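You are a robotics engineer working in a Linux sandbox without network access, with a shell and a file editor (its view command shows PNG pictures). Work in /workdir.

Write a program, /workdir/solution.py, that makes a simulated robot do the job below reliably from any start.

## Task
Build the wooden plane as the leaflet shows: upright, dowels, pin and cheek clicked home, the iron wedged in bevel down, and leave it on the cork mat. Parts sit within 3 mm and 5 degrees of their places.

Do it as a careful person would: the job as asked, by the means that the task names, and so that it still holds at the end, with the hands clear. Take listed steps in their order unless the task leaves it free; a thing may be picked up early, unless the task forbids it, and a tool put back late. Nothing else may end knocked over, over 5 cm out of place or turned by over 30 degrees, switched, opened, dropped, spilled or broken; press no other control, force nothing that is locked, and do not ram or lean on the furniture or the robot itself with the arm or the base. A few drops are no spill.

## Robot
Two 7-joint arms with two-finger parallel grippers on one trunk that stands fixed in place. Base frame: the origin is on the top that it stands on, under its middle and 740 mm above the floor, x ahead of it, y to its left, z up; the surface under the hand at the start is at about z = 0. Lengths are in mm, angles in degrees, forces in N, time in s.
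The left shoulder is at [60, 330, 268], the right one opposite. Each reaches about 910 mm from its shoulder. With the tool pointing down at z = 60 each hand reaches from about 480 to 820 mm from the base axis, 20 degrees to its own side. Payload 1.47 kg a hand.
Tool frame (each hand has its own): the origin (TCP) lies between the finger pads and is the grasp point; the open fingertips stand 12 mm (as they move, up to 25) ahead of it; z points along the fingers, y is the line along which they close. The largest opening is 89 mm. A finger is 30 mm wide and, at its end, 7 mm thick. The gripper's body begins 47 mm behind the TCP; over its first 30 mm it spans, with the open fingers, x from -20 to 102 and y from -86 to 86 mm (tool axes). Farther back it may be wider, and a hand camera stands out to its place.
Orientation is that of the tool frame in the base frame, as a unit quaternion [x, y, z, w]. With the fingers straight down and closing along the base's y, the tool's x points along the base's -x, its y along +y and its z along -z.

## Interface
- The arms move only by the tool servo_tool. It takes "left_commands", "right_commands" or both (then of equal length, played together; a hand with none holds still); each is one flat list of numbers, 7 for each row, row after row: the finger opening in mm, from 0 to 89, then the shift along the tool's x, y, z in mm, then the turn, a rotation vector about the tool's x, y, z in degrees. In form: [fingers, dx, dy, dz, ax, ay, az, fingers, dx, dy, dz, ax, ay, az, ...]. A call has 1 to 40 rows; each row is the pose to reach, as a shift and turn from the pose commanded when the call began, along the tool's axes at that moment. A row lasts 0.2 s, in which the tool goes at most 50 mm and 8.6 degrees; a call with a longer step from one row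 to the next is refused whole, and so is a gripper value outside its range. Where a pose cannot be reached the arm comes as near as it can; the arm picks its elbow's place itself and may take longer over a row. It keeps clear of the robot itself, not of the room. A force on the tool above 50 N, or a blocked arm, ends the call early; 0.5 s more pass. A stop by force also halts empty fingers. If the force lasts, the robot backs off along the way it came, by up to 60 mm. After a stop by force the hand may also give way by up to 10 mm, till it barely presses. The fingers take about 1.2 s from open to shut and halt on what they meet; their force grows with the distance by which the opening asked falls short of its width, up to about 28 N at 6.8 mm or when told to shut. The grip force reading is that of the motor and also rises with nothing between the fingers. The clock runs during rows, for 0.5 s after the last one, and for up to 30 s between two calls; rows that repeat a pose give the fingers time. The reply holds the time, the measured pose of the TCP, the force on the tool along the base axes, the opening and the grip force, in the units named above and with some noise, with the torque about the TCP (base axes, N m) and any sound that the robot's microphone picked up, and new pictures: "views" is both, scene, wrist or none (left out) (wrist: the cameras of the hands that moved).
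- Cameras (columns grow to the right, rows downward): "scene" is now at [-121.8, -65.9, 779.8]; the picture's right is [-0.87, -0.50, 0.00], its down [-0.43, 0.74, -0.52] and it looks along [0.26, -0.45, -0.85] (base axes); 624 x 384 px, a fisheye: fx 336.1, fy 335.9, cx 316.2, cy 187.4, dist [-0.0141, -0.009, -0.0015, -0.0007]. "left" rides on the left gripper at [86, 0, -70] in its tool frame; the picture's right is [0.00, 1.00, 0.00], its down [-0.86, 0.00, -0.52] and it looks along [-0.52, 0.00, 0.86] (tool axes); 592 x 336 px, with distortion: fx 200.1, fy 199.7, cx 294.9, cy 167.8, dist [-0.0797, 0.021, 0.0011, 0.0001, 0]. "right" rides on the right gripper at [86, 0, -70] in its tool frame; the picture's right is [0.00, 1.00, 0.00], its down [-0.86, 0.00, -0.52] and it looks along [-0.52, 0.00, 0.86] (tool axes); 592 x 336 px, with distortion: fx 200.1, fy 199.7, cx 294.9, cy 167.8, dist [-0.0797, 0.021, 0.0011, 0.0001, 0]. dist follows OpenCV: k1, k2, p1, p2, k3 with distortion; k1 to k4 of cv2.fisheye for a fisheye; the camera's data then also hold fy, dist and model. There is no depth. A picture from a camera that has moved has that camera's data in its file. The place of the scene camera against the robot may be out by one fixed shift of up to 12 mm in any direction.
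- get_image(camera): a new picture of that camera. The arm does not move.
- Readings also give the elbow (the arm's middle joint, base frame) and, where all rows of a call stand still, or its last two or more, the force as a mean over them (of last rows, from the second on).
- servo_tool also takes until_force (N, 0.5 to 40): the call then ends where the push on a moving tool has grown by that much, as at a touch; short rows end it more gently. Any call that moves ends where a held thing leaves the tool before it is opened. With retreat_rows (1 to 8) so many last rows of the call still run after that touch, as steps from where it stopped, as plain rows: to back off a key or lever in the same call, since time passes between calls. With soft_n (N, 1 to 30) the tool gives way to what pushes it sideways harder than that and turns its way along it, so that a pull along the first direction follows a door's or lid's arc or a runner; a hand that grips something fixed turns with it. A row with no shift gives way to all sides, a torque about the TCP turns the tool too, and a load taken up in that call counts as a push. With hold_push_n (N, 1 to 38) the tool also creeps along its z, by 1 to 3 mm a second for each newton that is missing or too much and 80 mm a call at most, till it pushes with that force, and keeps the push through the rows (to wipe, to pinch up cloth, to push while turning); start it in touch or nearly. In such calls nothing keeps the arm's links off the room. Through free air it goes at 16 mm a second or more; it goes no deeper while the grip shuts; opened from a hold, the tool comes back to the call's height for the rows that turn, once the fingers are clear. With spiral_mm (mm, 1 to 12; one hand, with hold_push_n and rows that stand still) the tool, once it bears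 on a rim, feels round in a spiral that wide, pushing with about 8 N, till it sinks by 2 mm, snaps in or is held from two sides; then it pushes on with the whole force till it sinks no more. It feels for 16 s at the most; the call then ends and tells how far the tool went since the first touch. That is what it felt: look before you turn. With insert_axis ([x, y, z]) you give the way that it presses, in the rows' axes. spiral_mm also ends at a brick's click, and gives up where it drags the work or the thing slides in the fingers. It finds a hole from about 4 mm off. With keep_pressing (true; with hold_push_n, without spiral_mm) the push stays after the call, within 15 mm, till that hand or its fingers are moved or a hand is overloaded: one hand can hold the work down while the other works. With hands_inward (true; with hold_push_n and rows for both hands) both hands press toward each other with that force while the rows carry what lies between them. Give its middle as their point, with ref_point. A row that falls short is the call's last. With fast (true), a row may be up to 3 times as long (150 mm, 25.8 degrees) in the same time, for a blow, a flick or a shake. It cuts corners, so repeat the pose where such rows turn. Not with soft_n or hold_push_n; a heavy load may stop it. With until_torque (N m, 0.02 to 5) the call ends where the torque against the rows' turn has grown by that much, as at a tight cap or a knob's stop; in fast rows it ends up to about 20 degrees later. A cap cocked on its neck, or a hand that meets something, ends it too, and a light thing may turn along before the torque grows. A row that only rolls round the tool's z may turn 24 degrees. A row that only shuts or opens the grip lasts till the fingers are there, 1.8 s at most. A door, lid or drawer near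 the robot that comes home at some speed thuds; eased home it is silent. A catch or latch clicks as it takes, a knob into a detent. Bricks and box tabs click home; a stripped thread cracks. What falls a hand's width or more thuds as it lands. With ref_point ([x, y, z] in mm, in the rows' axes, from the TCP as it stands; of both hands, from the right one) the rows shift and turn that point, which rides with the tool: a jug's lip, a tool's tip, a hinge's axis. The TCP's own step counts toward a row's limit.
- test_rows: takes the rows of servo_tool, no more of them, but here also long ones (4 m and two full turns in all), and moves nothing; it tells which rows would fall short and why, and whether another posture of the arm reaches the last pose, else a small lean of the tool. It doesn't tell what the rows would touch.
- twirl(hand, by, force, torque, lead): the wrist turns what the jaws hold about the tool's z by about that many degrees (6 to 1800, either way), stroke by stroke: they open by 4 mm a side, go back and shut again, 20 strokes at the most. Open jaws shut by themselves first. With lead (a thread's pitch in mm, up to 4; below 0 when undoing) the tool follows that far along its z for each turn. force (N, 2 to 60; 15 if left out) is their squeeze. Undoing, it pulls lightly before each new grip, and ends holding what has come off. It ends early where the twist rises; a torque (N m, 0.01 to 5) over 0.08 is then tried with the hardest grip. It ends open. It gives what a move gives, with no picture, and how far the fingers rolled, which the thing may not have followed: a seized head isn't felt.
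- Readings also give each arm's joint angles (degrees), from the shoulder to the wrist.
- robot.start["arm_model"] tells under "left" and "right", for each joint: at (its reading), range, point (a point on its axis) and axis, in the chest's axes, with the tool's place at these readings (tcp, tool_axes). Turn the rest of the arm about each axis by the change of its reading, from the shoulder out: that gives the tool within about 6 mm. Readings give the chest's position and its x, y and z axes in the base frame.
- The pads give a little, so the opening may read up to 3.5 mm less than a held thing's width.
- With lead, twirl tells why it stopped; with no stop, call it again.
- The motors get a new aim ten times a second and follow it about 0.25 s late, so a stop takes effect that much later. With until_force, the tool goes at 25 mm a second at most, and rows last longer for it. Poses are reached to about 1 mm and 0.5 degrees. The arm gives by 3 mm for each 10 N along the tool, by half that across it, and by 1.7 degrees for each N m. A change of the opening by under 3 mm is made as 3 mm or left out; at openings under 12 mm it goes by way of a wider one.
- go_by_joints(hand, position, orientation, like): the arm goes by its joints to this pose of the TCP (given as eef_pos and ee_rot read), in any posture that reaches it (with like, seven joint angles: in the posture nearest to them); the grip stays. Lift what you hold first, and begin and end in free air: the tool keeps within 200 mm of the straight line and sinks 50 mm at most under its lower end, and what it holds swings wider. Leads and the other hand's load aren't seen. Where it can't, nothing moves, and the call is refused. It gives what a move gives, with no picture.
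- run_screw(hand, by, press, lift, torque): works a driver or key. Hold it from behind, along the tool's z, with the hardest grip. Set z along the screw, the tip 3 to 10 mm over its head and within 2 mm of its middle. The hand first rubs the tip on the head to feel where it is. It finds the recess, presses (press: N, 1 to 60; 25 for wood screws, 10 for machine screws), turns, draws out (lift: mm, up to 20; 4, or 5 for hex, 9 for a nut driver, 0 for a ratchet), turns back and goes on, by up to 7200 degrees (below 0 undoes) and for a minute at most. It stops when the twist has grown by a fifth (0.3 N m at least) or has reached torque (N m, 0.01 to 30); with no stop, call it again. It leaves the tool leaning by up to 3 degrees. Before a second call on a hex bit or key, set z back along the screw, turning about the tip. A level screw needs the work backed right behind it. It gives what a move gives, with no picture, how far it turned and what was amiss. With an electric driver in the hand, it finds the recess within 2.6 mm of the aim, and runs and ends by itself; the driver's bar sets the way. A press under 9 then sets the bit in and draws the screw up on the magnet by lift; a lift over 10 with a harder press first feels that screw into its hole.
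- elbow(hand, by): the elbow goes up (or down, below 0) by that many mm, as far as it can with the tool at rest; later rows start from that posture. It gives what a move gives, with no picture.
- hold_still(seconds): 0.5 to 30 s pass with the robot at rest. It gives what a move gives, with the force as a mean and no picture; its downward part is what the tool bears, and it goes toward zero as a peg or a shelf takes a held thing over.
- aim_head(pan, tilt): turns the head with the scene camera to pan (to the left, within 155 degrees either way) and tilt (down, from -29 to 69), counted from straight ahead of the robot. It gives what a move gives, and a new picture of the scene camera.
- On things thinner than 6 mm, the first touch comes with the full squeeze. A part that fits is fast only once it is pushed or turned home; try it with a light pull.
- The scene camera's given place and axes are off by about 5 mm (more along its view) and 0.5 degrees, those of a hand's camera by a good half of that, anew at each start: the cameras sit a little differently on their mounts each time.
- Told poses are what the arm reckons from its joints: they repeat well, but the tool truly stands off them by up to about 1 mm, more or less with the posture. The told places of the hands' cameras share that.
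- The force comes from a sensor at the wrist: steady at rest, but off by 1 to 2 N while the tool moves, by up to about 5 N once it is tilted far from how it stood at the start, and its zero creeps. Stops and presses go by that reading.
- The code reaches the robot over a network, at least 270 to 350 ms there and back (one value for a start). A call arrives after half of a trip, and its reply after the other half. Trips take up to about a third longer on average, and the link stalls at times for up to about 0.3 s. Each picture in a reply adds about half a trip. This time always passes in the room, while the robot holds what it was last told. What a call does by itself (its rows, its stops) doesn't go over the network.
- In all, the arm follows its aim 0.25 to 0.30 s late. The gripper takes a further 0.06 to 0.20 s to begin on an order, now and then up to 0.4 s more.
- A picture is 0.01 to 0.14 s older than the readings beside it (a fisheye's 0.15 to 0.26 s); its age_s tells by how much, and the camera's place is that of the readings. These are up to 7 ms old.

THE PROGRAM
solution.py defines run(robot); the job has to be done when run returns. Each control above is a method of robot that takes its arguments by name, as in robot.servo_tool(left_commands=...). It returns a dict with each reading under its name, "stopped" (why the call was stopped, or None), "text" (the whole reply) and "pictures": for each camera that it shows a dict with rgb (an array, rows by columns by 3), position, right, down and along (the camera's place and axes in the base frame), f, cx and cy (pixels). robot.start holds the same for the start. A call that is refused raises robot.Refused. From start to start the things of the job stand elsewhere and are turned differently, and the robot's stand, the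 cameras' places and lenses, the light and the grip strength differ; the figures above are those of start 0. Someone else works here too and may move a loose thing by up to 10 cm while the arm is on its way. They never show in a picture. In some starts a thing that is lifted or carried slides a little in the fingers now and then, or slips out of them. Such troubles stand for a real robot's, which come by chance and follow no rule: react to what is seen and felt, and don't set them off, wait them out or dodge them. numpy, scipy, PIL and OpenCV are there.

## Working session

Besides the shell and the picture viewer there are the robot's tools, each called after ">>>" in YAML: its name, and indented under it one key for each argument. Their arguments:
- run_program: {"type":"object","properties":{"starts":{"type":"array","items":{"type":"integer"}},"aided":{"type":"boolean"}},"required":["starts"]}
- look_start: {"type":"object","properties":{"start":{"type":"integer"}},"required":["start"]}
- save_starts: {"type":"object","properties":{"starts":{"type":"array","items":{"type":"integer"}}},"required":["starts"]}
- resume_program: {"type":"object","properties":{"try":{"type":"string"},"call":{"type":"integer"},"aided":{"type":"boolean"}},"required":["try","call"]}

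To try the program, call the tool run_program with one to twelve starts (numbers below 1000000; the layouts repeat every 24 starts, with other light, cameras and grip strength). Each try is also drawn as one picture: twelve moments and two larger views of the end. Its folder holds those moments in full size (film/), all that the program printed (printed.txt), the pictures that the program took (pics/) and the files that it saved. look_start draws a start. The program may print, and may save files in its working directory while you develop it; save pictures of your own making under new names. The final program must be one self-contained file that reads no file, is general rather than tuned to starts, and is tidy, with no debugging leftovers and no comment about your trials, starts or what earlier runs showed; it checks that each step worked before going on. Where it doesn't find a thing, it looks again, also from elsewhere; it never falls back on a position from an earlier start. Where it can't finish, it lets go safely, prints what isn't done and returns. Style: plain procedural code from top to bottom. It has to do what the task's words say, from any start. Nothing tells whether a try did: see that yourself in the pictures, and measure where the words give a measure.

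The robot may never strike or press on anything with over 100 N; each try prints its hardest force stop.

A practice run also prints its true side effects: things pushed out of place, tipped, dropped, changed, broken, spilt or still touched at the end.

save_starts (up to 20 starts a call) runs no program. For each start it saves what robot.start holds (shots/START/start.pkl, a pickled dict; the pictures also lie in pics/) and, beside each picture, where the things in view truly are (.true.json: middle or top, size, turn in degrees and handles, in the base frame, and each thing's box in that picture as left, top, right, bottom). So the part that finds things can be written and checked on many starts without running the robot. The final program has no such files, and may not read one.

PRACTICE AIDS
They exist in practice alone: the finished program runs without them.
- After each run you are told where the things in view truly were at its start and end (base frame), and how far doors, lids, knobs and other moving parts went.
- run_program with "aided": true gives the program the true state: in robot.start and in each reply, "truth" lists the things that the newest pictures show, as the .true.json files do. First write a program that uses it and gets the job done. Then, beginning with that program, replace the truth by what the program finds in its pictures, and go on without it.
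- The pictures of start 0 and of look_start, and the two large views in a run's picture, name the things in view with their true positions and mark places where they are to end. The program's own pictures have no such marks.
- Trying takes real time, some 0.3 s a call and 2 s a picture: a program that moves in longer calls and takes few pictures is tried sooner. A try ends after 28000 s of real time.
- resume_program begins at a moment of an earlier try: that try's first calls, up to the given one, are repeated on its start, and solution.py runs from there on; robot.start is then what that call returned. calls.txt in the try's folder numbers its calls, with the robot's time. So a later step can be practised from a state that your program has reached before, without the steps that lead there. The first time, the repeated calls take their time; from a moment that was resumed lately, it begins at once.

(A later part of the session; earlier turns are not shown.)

View /tmp/m.png

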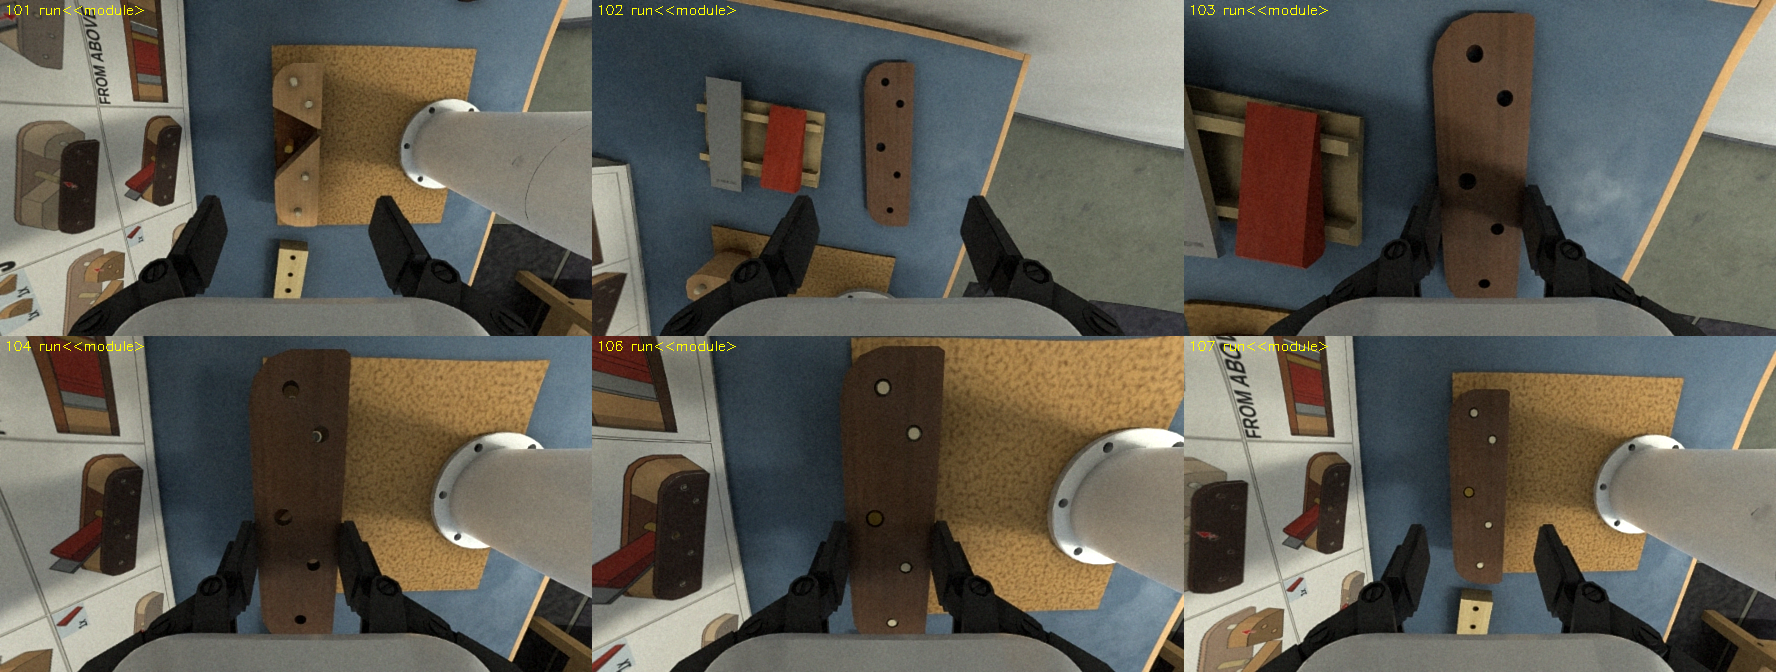

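```bash
cd /workdir; ls; ls runs; cat src/10_base.py
```

```text
dev
lay.py
pics
runs
shots
solution.py
src
start0
002_start1
004_start0
005_start0
006_start2
007_start2
008_start2
009_start9
010_start4
010_start5
011_start2
012_start2
013_start2
014_start2
015_start2
016_start2
017_start2
"""Builds the wooden plane with the right arm and its hand camera.

Lengths are in mm, angles in degrees, forces in N; poses are 4 x 4 matrices.
A wooden part's frame has x toward the toe, y up from the sole and z across the plane,
from the cherry cheek toward the walnut one, with z = 0 on the face that the part lies on.
"""
import itertools

import cv2
import numpy as np
from scipy.optimize import least_squares
from scipy.spatial.transform import Rotation

COLUMN = np.array([60.0, -330.0])
WALL_Y = -730.0
LEAFLET_SLOPE = 0.364
MAT_TOP = 4.0
HOLES = np.array([[-72, 24], [-26, 16], [54, 14], [76, 30], [6.9, 35]], float)
HEEL_CORNER = [(-67, 52), (-87, 44), (-95, 24), (-95, 0)]
TOE_CORNER = [(95, 0), (95, 30), (89, 45), (73, 52)]
WOOD = {
    "cherry": {"outline": HEEL_CORNER + TOE_CORNER, "thick": 9, "holes": [0, 1, 2, 3, 4]},
    "walnut": {"outline": HEEL_CORNER + TOE_CORNER, "thick": 9, "holes": [0, 1, 2, 3, 4]},
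    "heel": {"outline": HEEL_CORNER + [(20, 0), (-32, 52)], "thick": 40, "holes": [0, 1]},
    "toe": {"outline": TOE_CORNER + [(51, 52), (28, 3), (28, 0)], "thick": 40, "holes": [2, 3]},
}
# ln(red / green) and ln(green / blue), counted from those of the blue table.
TINTS = {"table": (0.0, 0.0), "cherry": (0.63, 0.60), "walnut": (0.50, 0.44), "heel": (0.40, 0.49),
         "toe": (0.40, 0.49), "block": (0.305, 0.465), "dowel": (0.245, 0.36), "pin": (0.40, 0.90),
         "iron": (0.18, 0.17), "wedge": (1.24, 0.58), "cork": (0.46, 0.66)}

state = {}


class Failure(Exception):
    """A step that could not be done."""


# ---------------------------------------------------------------- geometry

def shift(x, y, z):
    pose = np.eye(4)
    pose[:3, 3] = x, y, z
    return pose


def turn(x=0.0, y=0.0, z=0.0):
    """The turn by this rotation vector."""
    pose = np.eye(4)
    pose[:3, :3] = cv2.Rodrigues(np.radians(np.array([x, y, z], float)))[0]
    return pose


def flat(x, y, z, yaw):
    return shift(x, y, z) @ turn(z=yaw)


def down(yaw=0.0, lean=0.0):
    """Fingers down with the camera looking toward yaw; a positive lean tips them that way."""
    return turn(z=yaw) @ turn(y=180.0 - lean)


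def inverse(pose):
    return np.linalg.inv(pose)


def apply(pose, points):
    return np.asarray(points, float) @ pose[:3, :3].T + pose[:3, 3]


def rotation_vector(pose):
    return Rotation.from_matrix(pose[:3, :3]).as_rotvec(degrees=True)


def yaw_of(pose):
    return float(np.degrees(np.arctan2(pose[1, 0], pose[0, 0])))


def wrap(angle):
    return (angle + 180.0) % 360.0 - 180.0


def apart(first, second):
    """The distance and the angle between two poses."""
    return (float(np.linalg.norm(first[:3, 3] - second[:3, 3])),
            float(np.linalg.norm(rotation_vector(inverse(first) @ second))))


def raised(pose, height):
    return shift(0, 0, height) @ pose


def unit(vector):
    return np.asarray(vector, float) / np.linalg.norm(vector)


def tip_ahead(width):
    """How far the fingertips stand ahead of the TCP at this opening."""
    return float(np.sqrt(55.0 ** 2 - (width / 2 - 9.0) ** 2) - 30.5)


# ---------------------------------------------------------------- the arm

def joint_chain(angles):
    """The tool's pose, and a point and the axis of each joint, at these joint angles."""
    model = state["model"]
    carried, points, axes = shift(*state["chest"]), [], []
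    for point, axis, reading, angle in zip(model["point"], model["axis"], model["at"], angles):
        point, axis = np.array(point), unit(axis)
        points.append(apply(carried, point))
        axes.append(carried[:3, :3] @ axis)
        carried = carried @ shift(*point) @ turn(*(axis * (angle - reading))) @ shift(*-point)
    tool = shift(*model["tcp"])
    tool[:3, :3] = Rotation.from_matrix(np.array(model["tool_axes"]).T).as_matrix()
    return carried @ tool, np.array(points), np.array(axes)


def solve_joints(pose, swivel):
    """Joint angles for a pose with the third joint at swivel, or None."""
    wrist = apply(pose, [0, 0, -247])[:2] - COLUMN
    angles = np.array([np.degrees(np.arctan2(wrist[1], wrist[0])), -20, 0, 145, 0, 55, 0], float)
    tool, _, axes = joint_chain(angles)
    angles[6] = rotation_vector(pose @ inverse(tool)) @ axes[6]
    for _ in range(80):
        angles[2] += np.clip(swivel - angles[2], -6, 6)
        tool, points, axes = joint_chain(angles)
        error = np.r_[pose[:3, 3] - tool[:3, 3], 200 * np.radians(rotation_vector(pose @ inverse(tool)))]
        if np.linalg.norm(error) < 0.2 and abs(angles[2] - swivel) < 1e-6:
            return np.r_[wrap(angles[:3]), angles[3], wrap(angles[4:])]
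        jacobian = np.vstack([np.cross(axes, tool[:3, 3] - points).T, 200 * axes.T])
        jacobian[:, 2] = 0
        step = np.degrees(jacobian.T @ np.linalg.solve(jacobian @ jacobian.T + 25 * np.eye(6), error))
        angles += step * min(1.0, 15 / (np.abs(step).max() + 1e-9))
    return None


def posture_for(poses):
    """The strain of the posture that stays farthest off the joints' ends at these poses, and its first angles."""
    low = np.array([-165, -70, -165, 20, -120, 12, -155])
    high = np.array([165, 70, 165, 174, 120, 150, 155])
    best, least = None, np.inf
    for swivel in (0, 35, -35, 70, -70):
        strain, solutions = 0.04 * abs(swivel), []
        for pose in poses:
            angles = solve_joints(pose, swivel) if strain < least else None
            if angles is None:
                strain = np.inf
                break
            over = np.maximum(low - angles, 0) + np.maximum(angles - high, 0)
            strain += over @ [1, 0.2, 1, 1, 0.2, 0.2, 0.5] + 0.003 * abs(angles[6]) + 5 * max(angles[3] - 180, 0)
            solutions.append(angles)
        if strain < least:
            best, least = solutions[0], strain
    return least, best


def room_around(pose, opening):
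    """How far the hand and the wrist stay from the wall and the leaflet."""
    knuckle = opening / 2 + 42
    corners = [(20, knuckle, -47), (-20, knuckle, -47), (20, knuckle, -77), (-20, knuckle, -77), (102, 25, -47),
               (105, 25, -100), *[(x, 33, z) for x in (-33, 33) for z in (-150, -295)], (47, 0, -295), (-47, 0, -295)]
    points = apply(pose, [(x, side * y, z) for x, y, z in corners for side in (-1, 1)])
    room = points[:, 1] - WALL_Y
    if state["leaflet"] is not None:
        foot, half = state["leaflet"]
        x, y, z = apply(inverse(foot), points).T
        room = np.minimum(room, np.maximum(LEAFLET_SLOPE * z - y, np.abs(x) - half))
    return float(room.min())


def best_grips(grips, places, opening):
    """The grips, as tool poses in a part's frame, from the easiest on, for taking it to all these places."""
    def cost(grip):
        poses = [place @ grip for place in places]
        return sum(posture_for([pose])[0] + max(12 - room_around(pose, opening), 0) for pose in poses)

    costs = [cost(grip) + 0.3 * rank for rank, grip in enumerate(grips)]
    return [grips[k] for k in np.argsort(costs, kind="stable")]


def measured(reply, hand="right"):
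    pose = shift(*reply[hand + "_eef_pos"])
    pose[:3, :3] = Rotation.from_quat(reply[hand + "_ee_rot"]).as_matrix()
    return pose


def take_in(reply, aim=None):
    """Notes a reply; aim is the pose that is now commanded, if that is not the measured one."""
    state["reply"] = reply
    state["tool"] = measured(reply)
    state["aim"] = state["tool"] if aim is None else aim
    state["width"] = reply["right_width"]
    return reply


def between(start, end, step=30.0, step_turn=6.0):
    """Evenly spaced poses on the straight way from start to end."""
    distance, angle = apart(start, end)
    count = int(max(1, np.ceil(distance / step), np.ceil(angle / step_turn)))
    change = inverse(start) @ end
    return [start @ shift(*(change[:3, 3] * k / count)) @ turn(*(rotation_vector(change) * k / count))
            for k in range(1, count + 1)]


def around(start, end):
    """Poses on a way that curves round the arm's column and keeps the camera from passing it."""
    ends = []
    for pose in (start, end):
        x, y = pose[:2, 3] - COLUMN
        bearing, yaw = np.degrees(np.arctan2(y, x)), np.degrees(np.arctan2(-pose[0, 1], pose[1, 1]))
        tilt = rotation_vector(inverse(down(yaw)) @ pose)
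        ends.append(np.array([np.hypot(x, y), bearing, pose[2, 3], wrap(yaw - bearing - 180), *tilt]))
    poses = [start]
    for k in range(1, 61):
        radius, bearing, height, yaw, *tilt = ends[0] + (ends[1] - ends[0]) * k / 60
        pose = flat(*COLUMN, height, bearing) @ shift(radius, 0, 0) @ down(yaw + 180) @ turn(*tilt)
        distance, angle = apart(poses[-1], pose)
        if distance > 20 or angle > 4 or k == 60:
            poses += between(poses[-1], pose, 45, 8)
    return poses[1:]


def rows_for(poses, start, opening):
    rows = []
    for pose in poses:
        change = inverse(start) @ pose
        rows += [opening, *change[:3, 3], *rotation_vector(change)]
    return [float(value) for value in rows]


def follow(poses, rest=1, **options):
    """Plays the poses as rows, and repeats the last one rest times."""
    poses = list(poses) + [poses[-1]] * rest
    while True:
        start, part, poses = state["aim"], poses[:40], poses[40:]
        reply = take_in(state["robot"].servo_tool(right_commands=rows_for(part, start, state["opening"]), **options))
        if "row's line" in (reply["stopped"] or ""):
            line = [pose for a, b in zip([start] + part, part) for pose in between(a, b, 0.25)]
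            state["aim"] = min(line, key=lambda pose: np.linalg.norm(pose[:3, 3] - state["tool"][:3, 3]))
        elif not reply["stopped"] and "hold_push_n" not in options:
            state["aim"] = part[-1]
        if reply["stopped"] or not poses:
            return reply


def glide(poses):
    """Follows poses through free air and makes sure that the last one is reached."""
    for _ in range(2):
        reply = follow(poses)
        distance, angle = apart(poses[-1], state["tool"])
        if reply["stopped"] or distance > 8:
            break
        if distance < 2 and angle < 2:
            return
        state["aim"], poses = state["tool"], poses[-1:]
    state["aim"] = state["tool"]
    raise Failure(reply["stopped"] or "the arm fell short of a pose")


def move(pose, step=30.0):
    glide(between(state["aim"], pose, step))


def feel(pose, force, step=3.0):
    """Goes straight toward a pose till the push on the tool has grown by force."""
    return follow(between(state["aim"], pose, step, step), rest=2, until_force=force)


def set_fingers(opening):
    state["opening"] = opening
    return follow([state["aim"]], rest=2)


def travel(pose, *later):
    """Goes by the joints to a pose, in a posture that suits the later poses too."""
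    like = posture_for([pose, *later])[1]
    if like is None:
        raise Failure("a pose is out of the arm's reach")
    try:
        take_in(state["robot"].go_by_joints(
            hand="right", position=[float(v) for v in pose[:3, 3]],
            orientation=[float(v) for v in Rotation.from_matrix(pose[:3, :3]).as_quat()],
            like=[float(v) for v in like]))
        if apart(pose, state["tool"])[0] < 2:
            state["aim"] = pose
    except state["robot"].Refused:
        glide(around(state["aim"], pose))
    move(pose)


def in_reach(*poses):
    reply = state["robot"].test_rows(right_commands=rows_for(poses, state["aim"], state["opening"]))
    return "fall short" not in reply["text"]


def begin(robot):
    """Notes the start and brings both hands up and clear of the leaflet."""
    state.update(robot=robot, model=robot.start["arm_model"]["right"], opening=89.0,
                 chest=np.array(robot.start["chest position"], float), mount=np.zeros(6), leaflet=None)
    take_in(robot.start)
    left = measured(robot.start, "left")
    over = shift(left[0, 3] - 40, left[1, 3], 380) @ down()
    way = between(left, over, 40) + between(over, shift(330, 220, 420) @ down(), 40)
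    take_in(robot.servo_tool(left_commands=rows_for(way, left, 89.0)))
    x, y, z = state["tool"][:3, 3]
    move(shift(min(x, 370), y, max(z, 360 if x > 300 else 300)) @ down())
```

```bash
cd /workdir; cat src/20_cam.py src/30_holes.py src/40_outline.py
```

```text
# ---------------------------------------------------------------- the hand camera

def look():
    """A new picture of the hand camera, taken at rest."""
    told = state["robot"].get_image(camera="right")["pictures"]["right"]
    pose = shift(*told["position"])
    pose[:3, :3] = np.array([told["right"], told["down"], told["along"]], float).T
    return develop({"rgb": np.asarray(told["rgb"], np.float32), "told": pose, "tool": state["tool"],
                    "lens": np.array([told["f"], told["fy"], told["cx"], told["cy"]], float),
                    "dist": np.array(told["dist"], float), "width": state["width"]})


def develop(picture):
    """Adds the tint of each pixel, and a mask of the pixels that the hand itself does not cover."""
    logs = np.log(cv2.GaussianBlur(picture["rgb"], (0, 0), 0.7) + 4)
    tint = np.dstack([logs[..., 0] - logs[..., 1], logs[..., 1] - logs[..., 2]])
    if "blue" not in state:
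        bluest = np.median(tint[tint.sum(-1) < np.percentile(tint.sum(-1), 15)], 0)
        state["blue"] = np.median(tint[np.linalg.norm(tint - bluest, axis=-1) < 0.1], 0)
    picture["tint"] = tint - state["blue"]
    clear = np.ones(tint.shape[:2], np.uint8)
    half, tip = picture["width"] / 2, tip_ahead(picture["width"])
    profiles = [[(half - 1, tip + 1), (half + 8, tip + 1), (half - 1, tip - 45), (half + 16, tip - 45)],
                [(half - 1, tip - 40), (half + 22, tip - 36), (min(half, 20) - 1, -52), (half + 36, -52)]]
    for profile, side in itertools.product(profiles, (-1, 1)):
        corners = [(x, side * y, z) for x in (-17, 18) for y, z in profile]
        pixels = project(picture, apply(picture["tool"], corners))
        cv2.fillConvexPoly(clear, cv2.convexHull(pixels.astype(np.int32)), 0)
    clear[int(project(picture, apply(picture["tool"], [38, 0, -52]))[1]):] = 0
    picture["clear"] = cv2.erode(clear, np.ones((5, 5), np.uint8), borderValue=0).astype(np.float32)
    return picture


def camera_pose(picture, mount=None):
    mount = state["mount"] if mount is None else mount
    return picture["told"] @ shift(*mount[:3]) @ turn(*mount[3:])


def project(picture, points, mount=None):
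    """The pixels of points in the base frame; those outside the lens' field land far off."""
    local = apply(inverse(camera_pose(picture, mount)), points)
    depth = np.maximum(local[..., 2], 1e-3)
    x, y = np.clip(local[..., 0] / depth, -3, 3), np.clip(local[..., 1] / depth, -3, 3)
    k1, k2, p1, p2, k3 = picture["dist"]
    r2 = x * x + y * y
    radial = 1 + k1 * r2 + k2 * r2 ** 2 + k3 * r2 ** 3
    fx, fy, cx, cy = picture["lens"]
    return np.stack([fx * (x * radial + 2 * p1 * x * y + p2 * (r2 + 2 * x * x)) + cx,
                     fy * (y * radial + p1 * (r2 + 2 * y * y) + 2 * p2 * x * y) + cy], -1)


def sample(image, pixels):
    """The image's values at pixels of any shape; 0 outside of it."""
    pixels = np.asarray(pixels, np.float32)
    grid = pixels.reshape(-1, pixels.shape[-2], 2)
    values = cv2.remap(image, grid[..., 0], grid[..., 1], cv2.INTER_LINEAR)
    return values.reshape(pixels.shape[:-1] + image.shape[2:])


def plane_grid(pose, half_x, half_y, step):
    """Points of a regular grid in the x-y plane of a pose, with y along the rows."""
    x, y = np.meshgrid(np.arange(-half_x, half_x + 1e-6, step), np.arange(-half_y, half_y + 1e-6, step))
    return apply(pose, np.stack([x, y, np.zeros_like(x)], -1))


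def likeness(picture, name):
    """For each pixel, from 0 to 1, how much its tint is that of the named thing."""
    tint = np.array(TINTS[name], np.float32)
    spread = 0.05 + 0.09 * np.linalg.norm(tint)
    return np.exp(-(np.linalg.norm(picture["tint"] - tint, axis=-1) / spread) ** 4 / 2).astype(np.float32)


def share(picture, name, points):
    """How much of the points is in view, and how much of that has the named thing's tint."""
    pixels = project(picture, points)
    clear = sample(picture["clear"], pixels)
    return float(clear.mean()), float((sample(likeness(picture, name), pixels) * clear).sum() / (clear.sum() + 1e-6))


def inner_points(outline, height, inset=3.0):
    """Points spread over the inside of an outline."""
    outline = np.array(outline, np.float32)
    (x0, y0), (x1, y1) = outline.min(0), outline.max(0)
    return np.array([(x, y, height) for x in np.arange(x0, x1, 3.0) for y in np.arange(y0, y1, 3.0)
                     if cv2.pointPolygonTest(outline, (float(x), float(y)), True) >= inset])


# ---------------------------------------------------------------- parts with holes

def hole_centre(picture, pose, radius):
    """The middle of a dark hole near the origin of pose, in that pose's x-y plane, or None."""
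    red = np.ascontiguousarray(picture["rgb"][..., 0])
    pixel = np.linalg.norm(pose[:3, 3] - picture["told"][:3, 3]) / picture["lens"][0]
    rim = radius + 1.2 + 1.2 * pixel
    local = plane_grid(np.eye(4), rim + 2, rim + 2, 0.4)
    distance = np.linalg.norm(local, axis=-1)
    for _ in range(6):
        patch = sample(red, project(picture, apply(pose, local)))
        ring = patch[(distance > rim) & (distance < rim + 2)]
        light, dark = np.median(ring), np.percentile(patch[distance < radius], 15)
        if dark > 0.6 * light - 2:
            return None
        weight = np.clip((0.75 * light + 0.25 * dark - patch) / (0.5 * (light - dark)), 0, 1) * (distance < rim)
        miss = (local * weight[..., None]).sum((0, 1)) / weight.sum()
        pose = pose @ shift(*miss)
    seen = np.sqrt(weight.sum() * 0.16 / np.pi)
    if abs(seen - radius) > 0.9 + 0.3 * pixel or np.percentile(ring, 4) < 0.55 * light or np.linalg.norm(miss) > 0.2:
        return None
    return pose[:3, 3]


def holes_at(picture, height, near, reach):
    """All holes in wood that the picture shows at this height, within reach of near."""
    grid = plane_grid(shift(near[0], near[1], height), reach, reach, 1.0)
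    view = sample(picture["rgb"], project(picture, grid))
    red = cv2.GaussianBlur(view[..., 0], (0, 0), 1.0)
    distance = np.hypot(*np.mgrid[-9:10, -9:10])
    ring = cv2.erode(red, ((distance > 7.4) & (distance < 8.6)).astype(np.uint8))
    darkness = (cv2.GaussianBlur(red, (0, 0), 1.5) + 2) / (ring + 1e-3)
    warm = cv2.blur(view[..., 0], (17, 17)) > 1.15 * cv2.blur(view[..., 2], (17, 17))
    lowest = (darkness == cv2.erode(darkness, np.ones((9, 9), np.uint8))) & (darkness < 0.75) & warm
    holes = []
    for point in grid[lowest]:
        centre = hole_centre(picture, shift(*point), 4.5)
        if centre is not None and all(np.linalg.norm(centre - other) > 4 for other in holes):
            holes.append(centre)
    return np.array(holes).reshape(-1, 3)


def align(model, seen, height):
    """The flat pose that best lays the model's points on the seen ones."""
    model, seen = model[:, 0] + 1j * model[:, 1], seen[:, 0] + 1j * seen[:, 1]
    spin = np.vdot(model - model.mean(), seen - seen.mean())
    origin = seen.mean() - model.mean() * spin / abs(spin)
    return flat(origin.real, origin.imag, height, np.degrees(np.angle(spin)))


def hole_patterns(holes, pattern, slack):
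    """Flat poses that lay the pattern on the holes, each with its (pattern index, hole) pairs."""
    found = {}
    for (i, j), (a, b) in itertools.product(itertools.combinations(range(len(pattern)), 2),
                                            itertools.permutations(range(len(holes)), 2)):
        if abs(np.linalg.norm(pattern[i] - pattern[j]) - np.linalg.norm(holes[a] - holes[b])) > 2 * slack:
            continue
        pose = align(pattern[[i, j]], holes[[a, b]], 0)
        gaps = np.linalg.norm(apply(pose, np.c_[pattern, np.zeros(len(pattern))])[:, None, :2] - holes[:, :2], axis=-1)
        pairs = tuple((k, int(gaps[k].argmin())) for k in range(len(pattern)) if gaps[k].min() < 1.5 * slack)
        if len(pairs) >= 2:
            found[pairs] = align(pattern[[k for k, _ in pairs]], holes[[h for _, h in pairs]], 0)
    return [(pose, [(k, holes[h]) for k, h in pairs]) for pairs, pose in found.items()]


def find_wood(picture, name, near, reach, foot, slack=1.2):
    """A wooden part lying at height foot: its pose and the holes seen of it, or None."""
    part = WOOD[name]
    holes = holes_at(picture, foot + part["thick"], near, reach)
    face = inner_points(part["outline"], part["thick"])
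    best, best_score = None, 0.0
    for pose, pairs in hole_patterns(holes, HOLES[part["holes"]], slack):
        if len(pairs) >= min(3, len(part["holes"])):
            in_view, alike = share(picture, name, apply(raised(pose, foot), face))
            score = alike + 0.05 * len(pairs)
            if in_view > 0.5 and alike > 0.6 and score > best_score:
                best, best_score = (raised(pose, foot), pairs), score
    return best


def fit_mount(sightings, pose):
    """Fits the camera's mount to the cherry cheek's holes as (picture, hole, pixel); gives the miss in pixels."""
    def misses(values):
        part = flat(values[6], values[7], pose[2, 3], values[8])
        gaps = [project(picture, apply(part, [*HOLES[hole], 9]), values[:6]) - pixel
                for picture, hole, pixel in sightings]
        return np.r_[np.concatenate(gaps), 0.2 * values[:6] / [4, 4, 4, 0.4, 0.4, 0.4]]

    fit = least_squares(misses, np.r_[state["mount"], pose[:2, 3], yaw_of(pose)], loss="soft_l1", f_scale=0.4)
    state["mount"] = fit.x[:6]
    return float(np.sqrt(np.mean(fit.fun[:-6] ** 2)))


# ---------------------------------------------------------------- things by their outlines

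def prism(outline, low, high):
    return np.array([(x, y, z) for z in (low, high) for x, y in outline], float)


def rectangle(half_x, half_y):
    return [(-half_x, -half_y), (half_x, -half_y), (half_x, half_y), (-half_x, half_y)]


def rod(x, y, radius, low, high):
    angles = np.radians(np.arange(0, 360, 22.5))
    return prism(np.c_[x + radius * np.cos(angles), y + radius * np.sin(angles)], low, high)


def silhouette(picture, corners, pose):
    """Points along the outline that a convex solid shows, and their outward directions in the picture."""
    local = apply(inverse(camera_pose(picture)) @ pose, corners)
    rays = local[:, :2] / np.maximum(local[:, 2:], 1.0)
    hull = corners[cv2.convexHull(rays.astype(np.float32), returnPoints=False)[:, 0]]
    points, ahead = [], []
    for start, end in zip(hull, np.roll(hull, -1, 0)):
        count = int(np.ceil(np.linalg.norm(end - start) / 2.5))
        points += [start + (end - start) * (k + 0.5) / count for k in range(count)]
        ahead += [unit(end - start)] * count
    points = np.array(points)
    along = project(picture, apply(pose, points + ahead)) - project(picture, apply(pose, points))
    along /= np.linalg.norm(along, axis=1, keepdims=True) + 1e-9
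    return points, np.c_[along[:, 1], -along[:, 0]]


def edges_near(picture, alike, pixels, normals, reach):
    """Where along each normal the thing's tint ends, in pixels, and whether it clearly does."""
    steps = np.arange(-reach - 4, reach + 4.1, 0.5)
    lines = pixels[:, None] + steps[:, None] * normals[:, None]
    tint, colour = sample(alike, lines), sample(picture["rgb"], lines)
    places = np.arange(8, len(steps) - 8)
    fall = tint[:, places[:, None] - [3, 4, 5, 6]].mean(2) - tint[:, places[:, None] + [3, 4, 5, 6]].mean(2)
    best = places[(fall - 0.01 * np.abs(steps[places])).argmax(1)]
    rows, window = np.arange(len(pixels))[:, None], best[:, None] + np.arange(-4, 5)
    slope = np.square(colour[rows, window + 1] - colour[rows, window - 1]).sum(2) ** 2 + 1e-6
    clear = sample(picture["clear"], lines)[rows, window].min(1) > 0.9
    return (slope * steps[window]).sum(1) / slope.sum(1), clear & (fall.max(1) > 0.5), clear


def slid(values):
    return flat(values[0], values[1], 0, values[2])


def fit_outline(picture, solids, pose, moved=slid, count=3):
    """Moves a pose till its solids, as (name, corners), lie on what is seen; also gives the share that fits."""
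    alike = {name: likeness(picture, name) for name, _ in solids}
    for reach in (7, 4, 2, 2):
        found, in_view = [], 0
        for name, corners in solids:
            points, normals = silhouette(picture, corners, pose)
            pixels = project(picture, apply(pose, points))
            offsets, good, clear = edges_near(picture, alike[name], pixels, normals, reach)
            found.append(np.c_[points, normals, (pixels * normals).sum(1) + offsets][good])
            in_view += clear.sum()
        found = np.vstack(found)
        if len(found) < 10:
            return pose, 0.0

        def misses(values):
            pixels = project(picture, apply(pose @ moved(values), found[:, :3]))
            return np.r_[(pixels * found[:, 3:5]).sum(1) - found[:, 5], 0.05 * values]

        fit = least_squares(misses, np.zeros(count), loss="cauchy", f_scale=reach / 4)
        pose = pose @ moved(fit.x)
    return pose, float(np.sum(np.abs(fit.fun[:-count]) < 1) / in_view)


def places_for(picture, name, outline, height, near, reach, count=3):
    """The flat poses, at height 0, in which an outline at that height best covers its tint."""
    step, outline = 3.0, np.array(outline, float)
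    size = int(np.linalg.norm(outline, axis=1).max() / step) + 4
    grid = plane_grid(shift(near[0], near[1], height), reach + size * step, reach + size * step, step)
    pixels = project(picture, grid)
    view = sample(picture["clear"], pixels) * (2 * sample(likeness(picture, name), pixels) - 1)
    yaws, scores = np.arange(-180, 180, 4.0), []
    for yaw in yaws:
        inside = np.zeros((2 * size + 1, 2 * size + 1), np.uint8)
        corners = apply(turn(z=yaw), np.c_[outline, np.zeros(len(outline))])[:, :2] / step + size
        cv2.fillConvexPoly(inside, np.round(corners * 16).astype(np.int32), 1, shift=4)
        rim = cv2.dilate(inside, np.ones((7, 7), np.uint8)) - inside
        scores.append(cv2.matchTemplate(view, (inside / inside.sum() - 0.5 * rim / rim.sum()).astype(np.float32),
                                        cv2.TM_CCORR))
    scores, poses = np.array(scores), []
    for _ in range(count):
        k, row, column = np.unravel_index(scores.argmax(), scores.shape)
        if scores[k, row, column] > 0.3:
            poses.append(flat(*grid[row + size, column + size, :2], 0, yaws[k]))
        scores[np.abs(wrap(yaws - yaws[k])) < 25, max(row - 8, 0):row + 9, max(column - 8, 0):column + 9] = -1
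    return poses
```

```bash
cd /workdir; cat dev/hook.py dev/build.sh dev/off.py dev/pm.py; cat /tmp/main.py; tail -5 runs/017_start2/calls.txt
```

```text
# ---- development only
import pickle as _pk, os as _os, builtins as _bi
np.set_printoptions(precision=2,suppress=True,linewidth=200)
def log(*a):
    with open('log.txt','a') as f: _bi.print(*a,file=f)
_look=look
def look():
    import sys
    p=_look()
    state['n']=state.get('n',0)+1
    q={k:v for k,v in p.items() if k not in('tint','clear')}; q['blue']=state['blue']; q['rgb']=p['rgb'].astype(np.uint8); q['mount']=state['mount'].copy(); q['truth']=state.get('truth')
    f=sys._getframe(1); q['tag']=f.f_code.co_name+'<'+f.f_back.f_code.co_name
    q['known']={k:v for k,v in state.get('at',{}).items()}
    _pk.dump(q,open('p%03d.pkl'%state['n'],'wb'))
    p['n']=state['n']
    log('   look',state['n'],q['tag'])
    return p
class _Spy:
    def __init__(s,r): s._r=r; s.start=r.start; s.Refused=r.Refused; s.k=0
    def __getattr__(s,name):
        fn=getattr(s._r,name)
        def call(**kw):
            import sys
            f=sys._getframe(1); names=[]
            while f and len(names)<5 and f.f_code.co_name!='run':
                if f.f_code.co_name not in('follow','glide','<genexpr>','<listcomp>'): names.append(f.f_code.co_name)
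                f=f.f_back
            s.k+=1
            try: r=fn(**kw)
            except Exception as e:
                log(s.k,name,'REFUSED',e); raise
            if r.get('truth'): state['truth']=r['truth']
            if 'right_eef_pos' in r:
                extra={k:v for k,v in r.items() if not k.startswith(('left','right','chest','head','stopped')) and k not in('text','time','stopped','truth','pictures')}
                log(s.k,'<'.join(names[:3]),{k:v for k,v in kw.items() if k not in('right_commands','left_commands','position','orientation','like','hand')} or '','t%.0f'%r['time'],r['right_eef_pos'],'F',r['right_wrist_force'],'w',r['right_width'],'q',' '.join('%d'%v for v in r['right_joint angles']),(r['stopped'] or '').replace('(right hand)','')[:70],extra or '')
            elif name=='test_rows': log(s.k,'test',r['text'][:200].replace('\n',' '))
            return r
        return call
_begin=begin
def begin(robot):
    _begin(_Spy(robot))
def dump(tag):
    d={k:v for k,v in state.items() if k not in('robot','reply','truth')}
    _pk.dump(d,open('state_%s.pkl'%tag,'wb')); log('== dump',tag,'after call',state['robot'].k)
def restore(robot,blob):
    import base64
    state.update(_pk.loads(base64.b64decode(blob))); state['robot']=_Spy(robot); state['n']=100
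    aim=state['aim']; take_in(robot.start,aim)
def true(name):
    return [t for t in (state.get('truth') or []) if t['name']==name]
#!/bin/bash
# build.sh main.py [state.pkl]
cd /workdir
cat src/*.py dev/hook.py > solution.py
if [ -n "$2" ]; then echo "BLOB='$(base64 -w0 $2)'" >> solution.py; fi
if [ -n "$1" ]; then cat $1 >> solution.py; fi
python -c "import ast;ast.parse(open('/workdir/solution.py').read())"
import glob,pickle,sys,numpy as np,cv2
for f in sorted(glob.glob('/workdir/src/[0-8]*.py')): exec(compile(open(f).read(),f,'exec'))
np.set_printoptions(precision=2,suppress=True,linewidth=170)
state['model']=pickle.load(open('/workdir/shots/0/start.pkl','rb'))['arm_model']['right']; state['chest']=np.array([0,0,268.]); state['mount']=np.zeros(6)
def loadp(run,n,mount=True):
    p=pickle.load(open(f'{run}/p{n:03d}.pkl','rb')); p['rgb']=p['rgb'].astype(np.float32)
    if mount:
        state['mount']=p['mount'][:6]
        if p.get('blue') is not None: state['blue']=p['blue']
    return develop(p)
def truth(start):
    import json
    T={}
    for c in ('scene','right','left'):
        for t in json.load(open(f'/workdir/shots/{start%24}/pics/000_{c}.true.json'))['things']: T[t['name']]=t
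    return T
def bgr(p,gain=1.3,s=1):
    im=np.clip(p['rgb'][...,::-1]*gain,0,255).astype(np.uint8).copy()
    return cv2.resize(im,None,fx=s,fy=s,interpolation=cv2.INTER_CUBIC) if s!=1 else im
def dots(im,uv,s=1,c=(0,255,0),r=1):
    for u,v in np.reshape(uv,(-1,2)):
        if abs(u)<2000 and abs(v)<2000: cv2.circle(im,(int(round(((u+.5)*s-.5)*16)),int(round(((v+.5)*s-.5)*16))),int(r*16),c,-1,cv2.LINE_AA,4)
def tile(ims,cols,f='/tmp/m.png'):
    h=max(i.shape[0] for i in ims);w=max(i.shape[1] for i in ims)
    M=np.zeros((-(-len(ims)//cols)*h,cols*w,3),np.uint8)
    for k,i in enumerate(ims): M[(k//cols)*h:(k//cols)*h+i.shape[0],(k%cols)*w:(k%cols)*w+i.shape[1]]=i
    cv2.imwrite(f,M)
def hand_points(width):
    h=width/2
    pts=[(x,s*y,z) for s in(-1,1) for x,y,z in ((18,h+8,22),(-18,h+8,22),(20,h+42,-47),(-20,h+42,-47),(20,h+42,-77),(-20,h+42,-77),(102,25,-47),(105,25,-100),(38,55,-50),(-38,55,-50),(38,55,-130),(-38,55,-130))]
    pts+=[(46*np.cos(a),46*np.sin(a),z) for a in np.radians(np.arange(0,360,30)) for z in(-150,-220,-295)]
    return np.array(pts)
def leaf_clear(t,P):
    L=inverse(flat(t['centre'][0],t['centre'][1],0,t['yaw'])); q=apply(L,P)
    face=(np.abs(q[:,1])-96.5+0.364*q[:,2])*0.94; end=np.abs(q[:,0])-210
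    return np.min(np.where((face>0)&(end>0),np.hypot(face,end),np.maximum(face,end)))
def tp(t,c=(0,0)): return flat(t['centre'][0],t['centre'][1],0,t['yaw'])@shift(-c[0],-c[1],0)
# pm.py run scale cols n...
exec(open('/workdir/dev/off.py').read())
run=sys.argv[1]; s=float(sys.argv[2]); cols=int(sys.argv[3]); ims=[]
for n in sys.argv[4:]:
    p=loadp(run,int(n)); im=bgr(p,s=s); cv2.putText(im,n+' '+str(p.get('tag')),(4,14),0,0.45,(0,255,255),1); ims.append(im)
tile(ims,cols)

def grip(x,height,back,lean,width=52):
    T=shift(x,26,height)@down(180*back,lean)
    low=tip_ahead(width)*np.cos(np.radians(lean))+15*abs(np.sin(np.radians(lean)))
    return raised(T,low)
cherry=[('cherry',prism(WOOD['cherry']['outline'],0,9))]
rods=[('dowel',rod(*HOLES[k],4,9,58)) for k in range(4)]+[('pin',rod(*HOLES[4],5,9,58))]
def parts():
    log([(t['name'],t['centre'],t['yaw'],t['tilt']) for t in state['truth'] if t['name'] in('heel block','toe block','walnut plane cheek','cherry plane cheek')])
def run(robot):
    restore(robot,BLOB)
    state['aim']=state['tool']; state['leaflet']=None; state['opening']=89
    C=flat(237.9,-329.1,4,-90.45); T=raised(C,49)
    guess=flat(46.76,-604.11,0,-79.4)
    import time; t=time.time()
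    g=best_grips([grip(x,1.5,1,l) for x,l in((-15,-15),(-35,-15),(-30,-5),(0,0),(20,15),(35,10))],[guess,T],66)[0]; log(g,time.time()-t)
    travel(raised(T,100)@g); look()
    G=guess@g
    travel(raised(G,110),G); p=look()
    f=find_wood(p,'walnut',apply(guess,[0,26,0]),130,0); P=f[0]; log(P[:2,3],yaw_of(P),len(f[1]))
    G=P@g; set_fingers(68); move(raised(G,30)); feel(G,8,3)
    set_fingers(40); look()
    move(raised(G,85),step=15)
    H=T@g
    glide(around(state['aim'],raised(H,30))); look(); move(raised(H,12),step=5); p=look()
    feel(raised(H,1),6,1)
    if state['tool'][2,3]-H[2,3]>6:
        follow([state['aim']]*5,hold_push_n=10,spiral_mm=3)
        H[:2,3]=state['tool'][:2,3]
    feel(raised(H,-11),30,1)
    log('end',state['tool'][2,3]-H[2,3]); look(); parts()
    set_fingers(68); move(raised(H,70)); look(); parts()
    state['at']['cherry']=C
    dump('c')
211 413.4 s servo_tool
212 413.8 s get_image
213 416.4 s servo_tool
214 418.2 s servo_tool
215 418.5 s get_image
```

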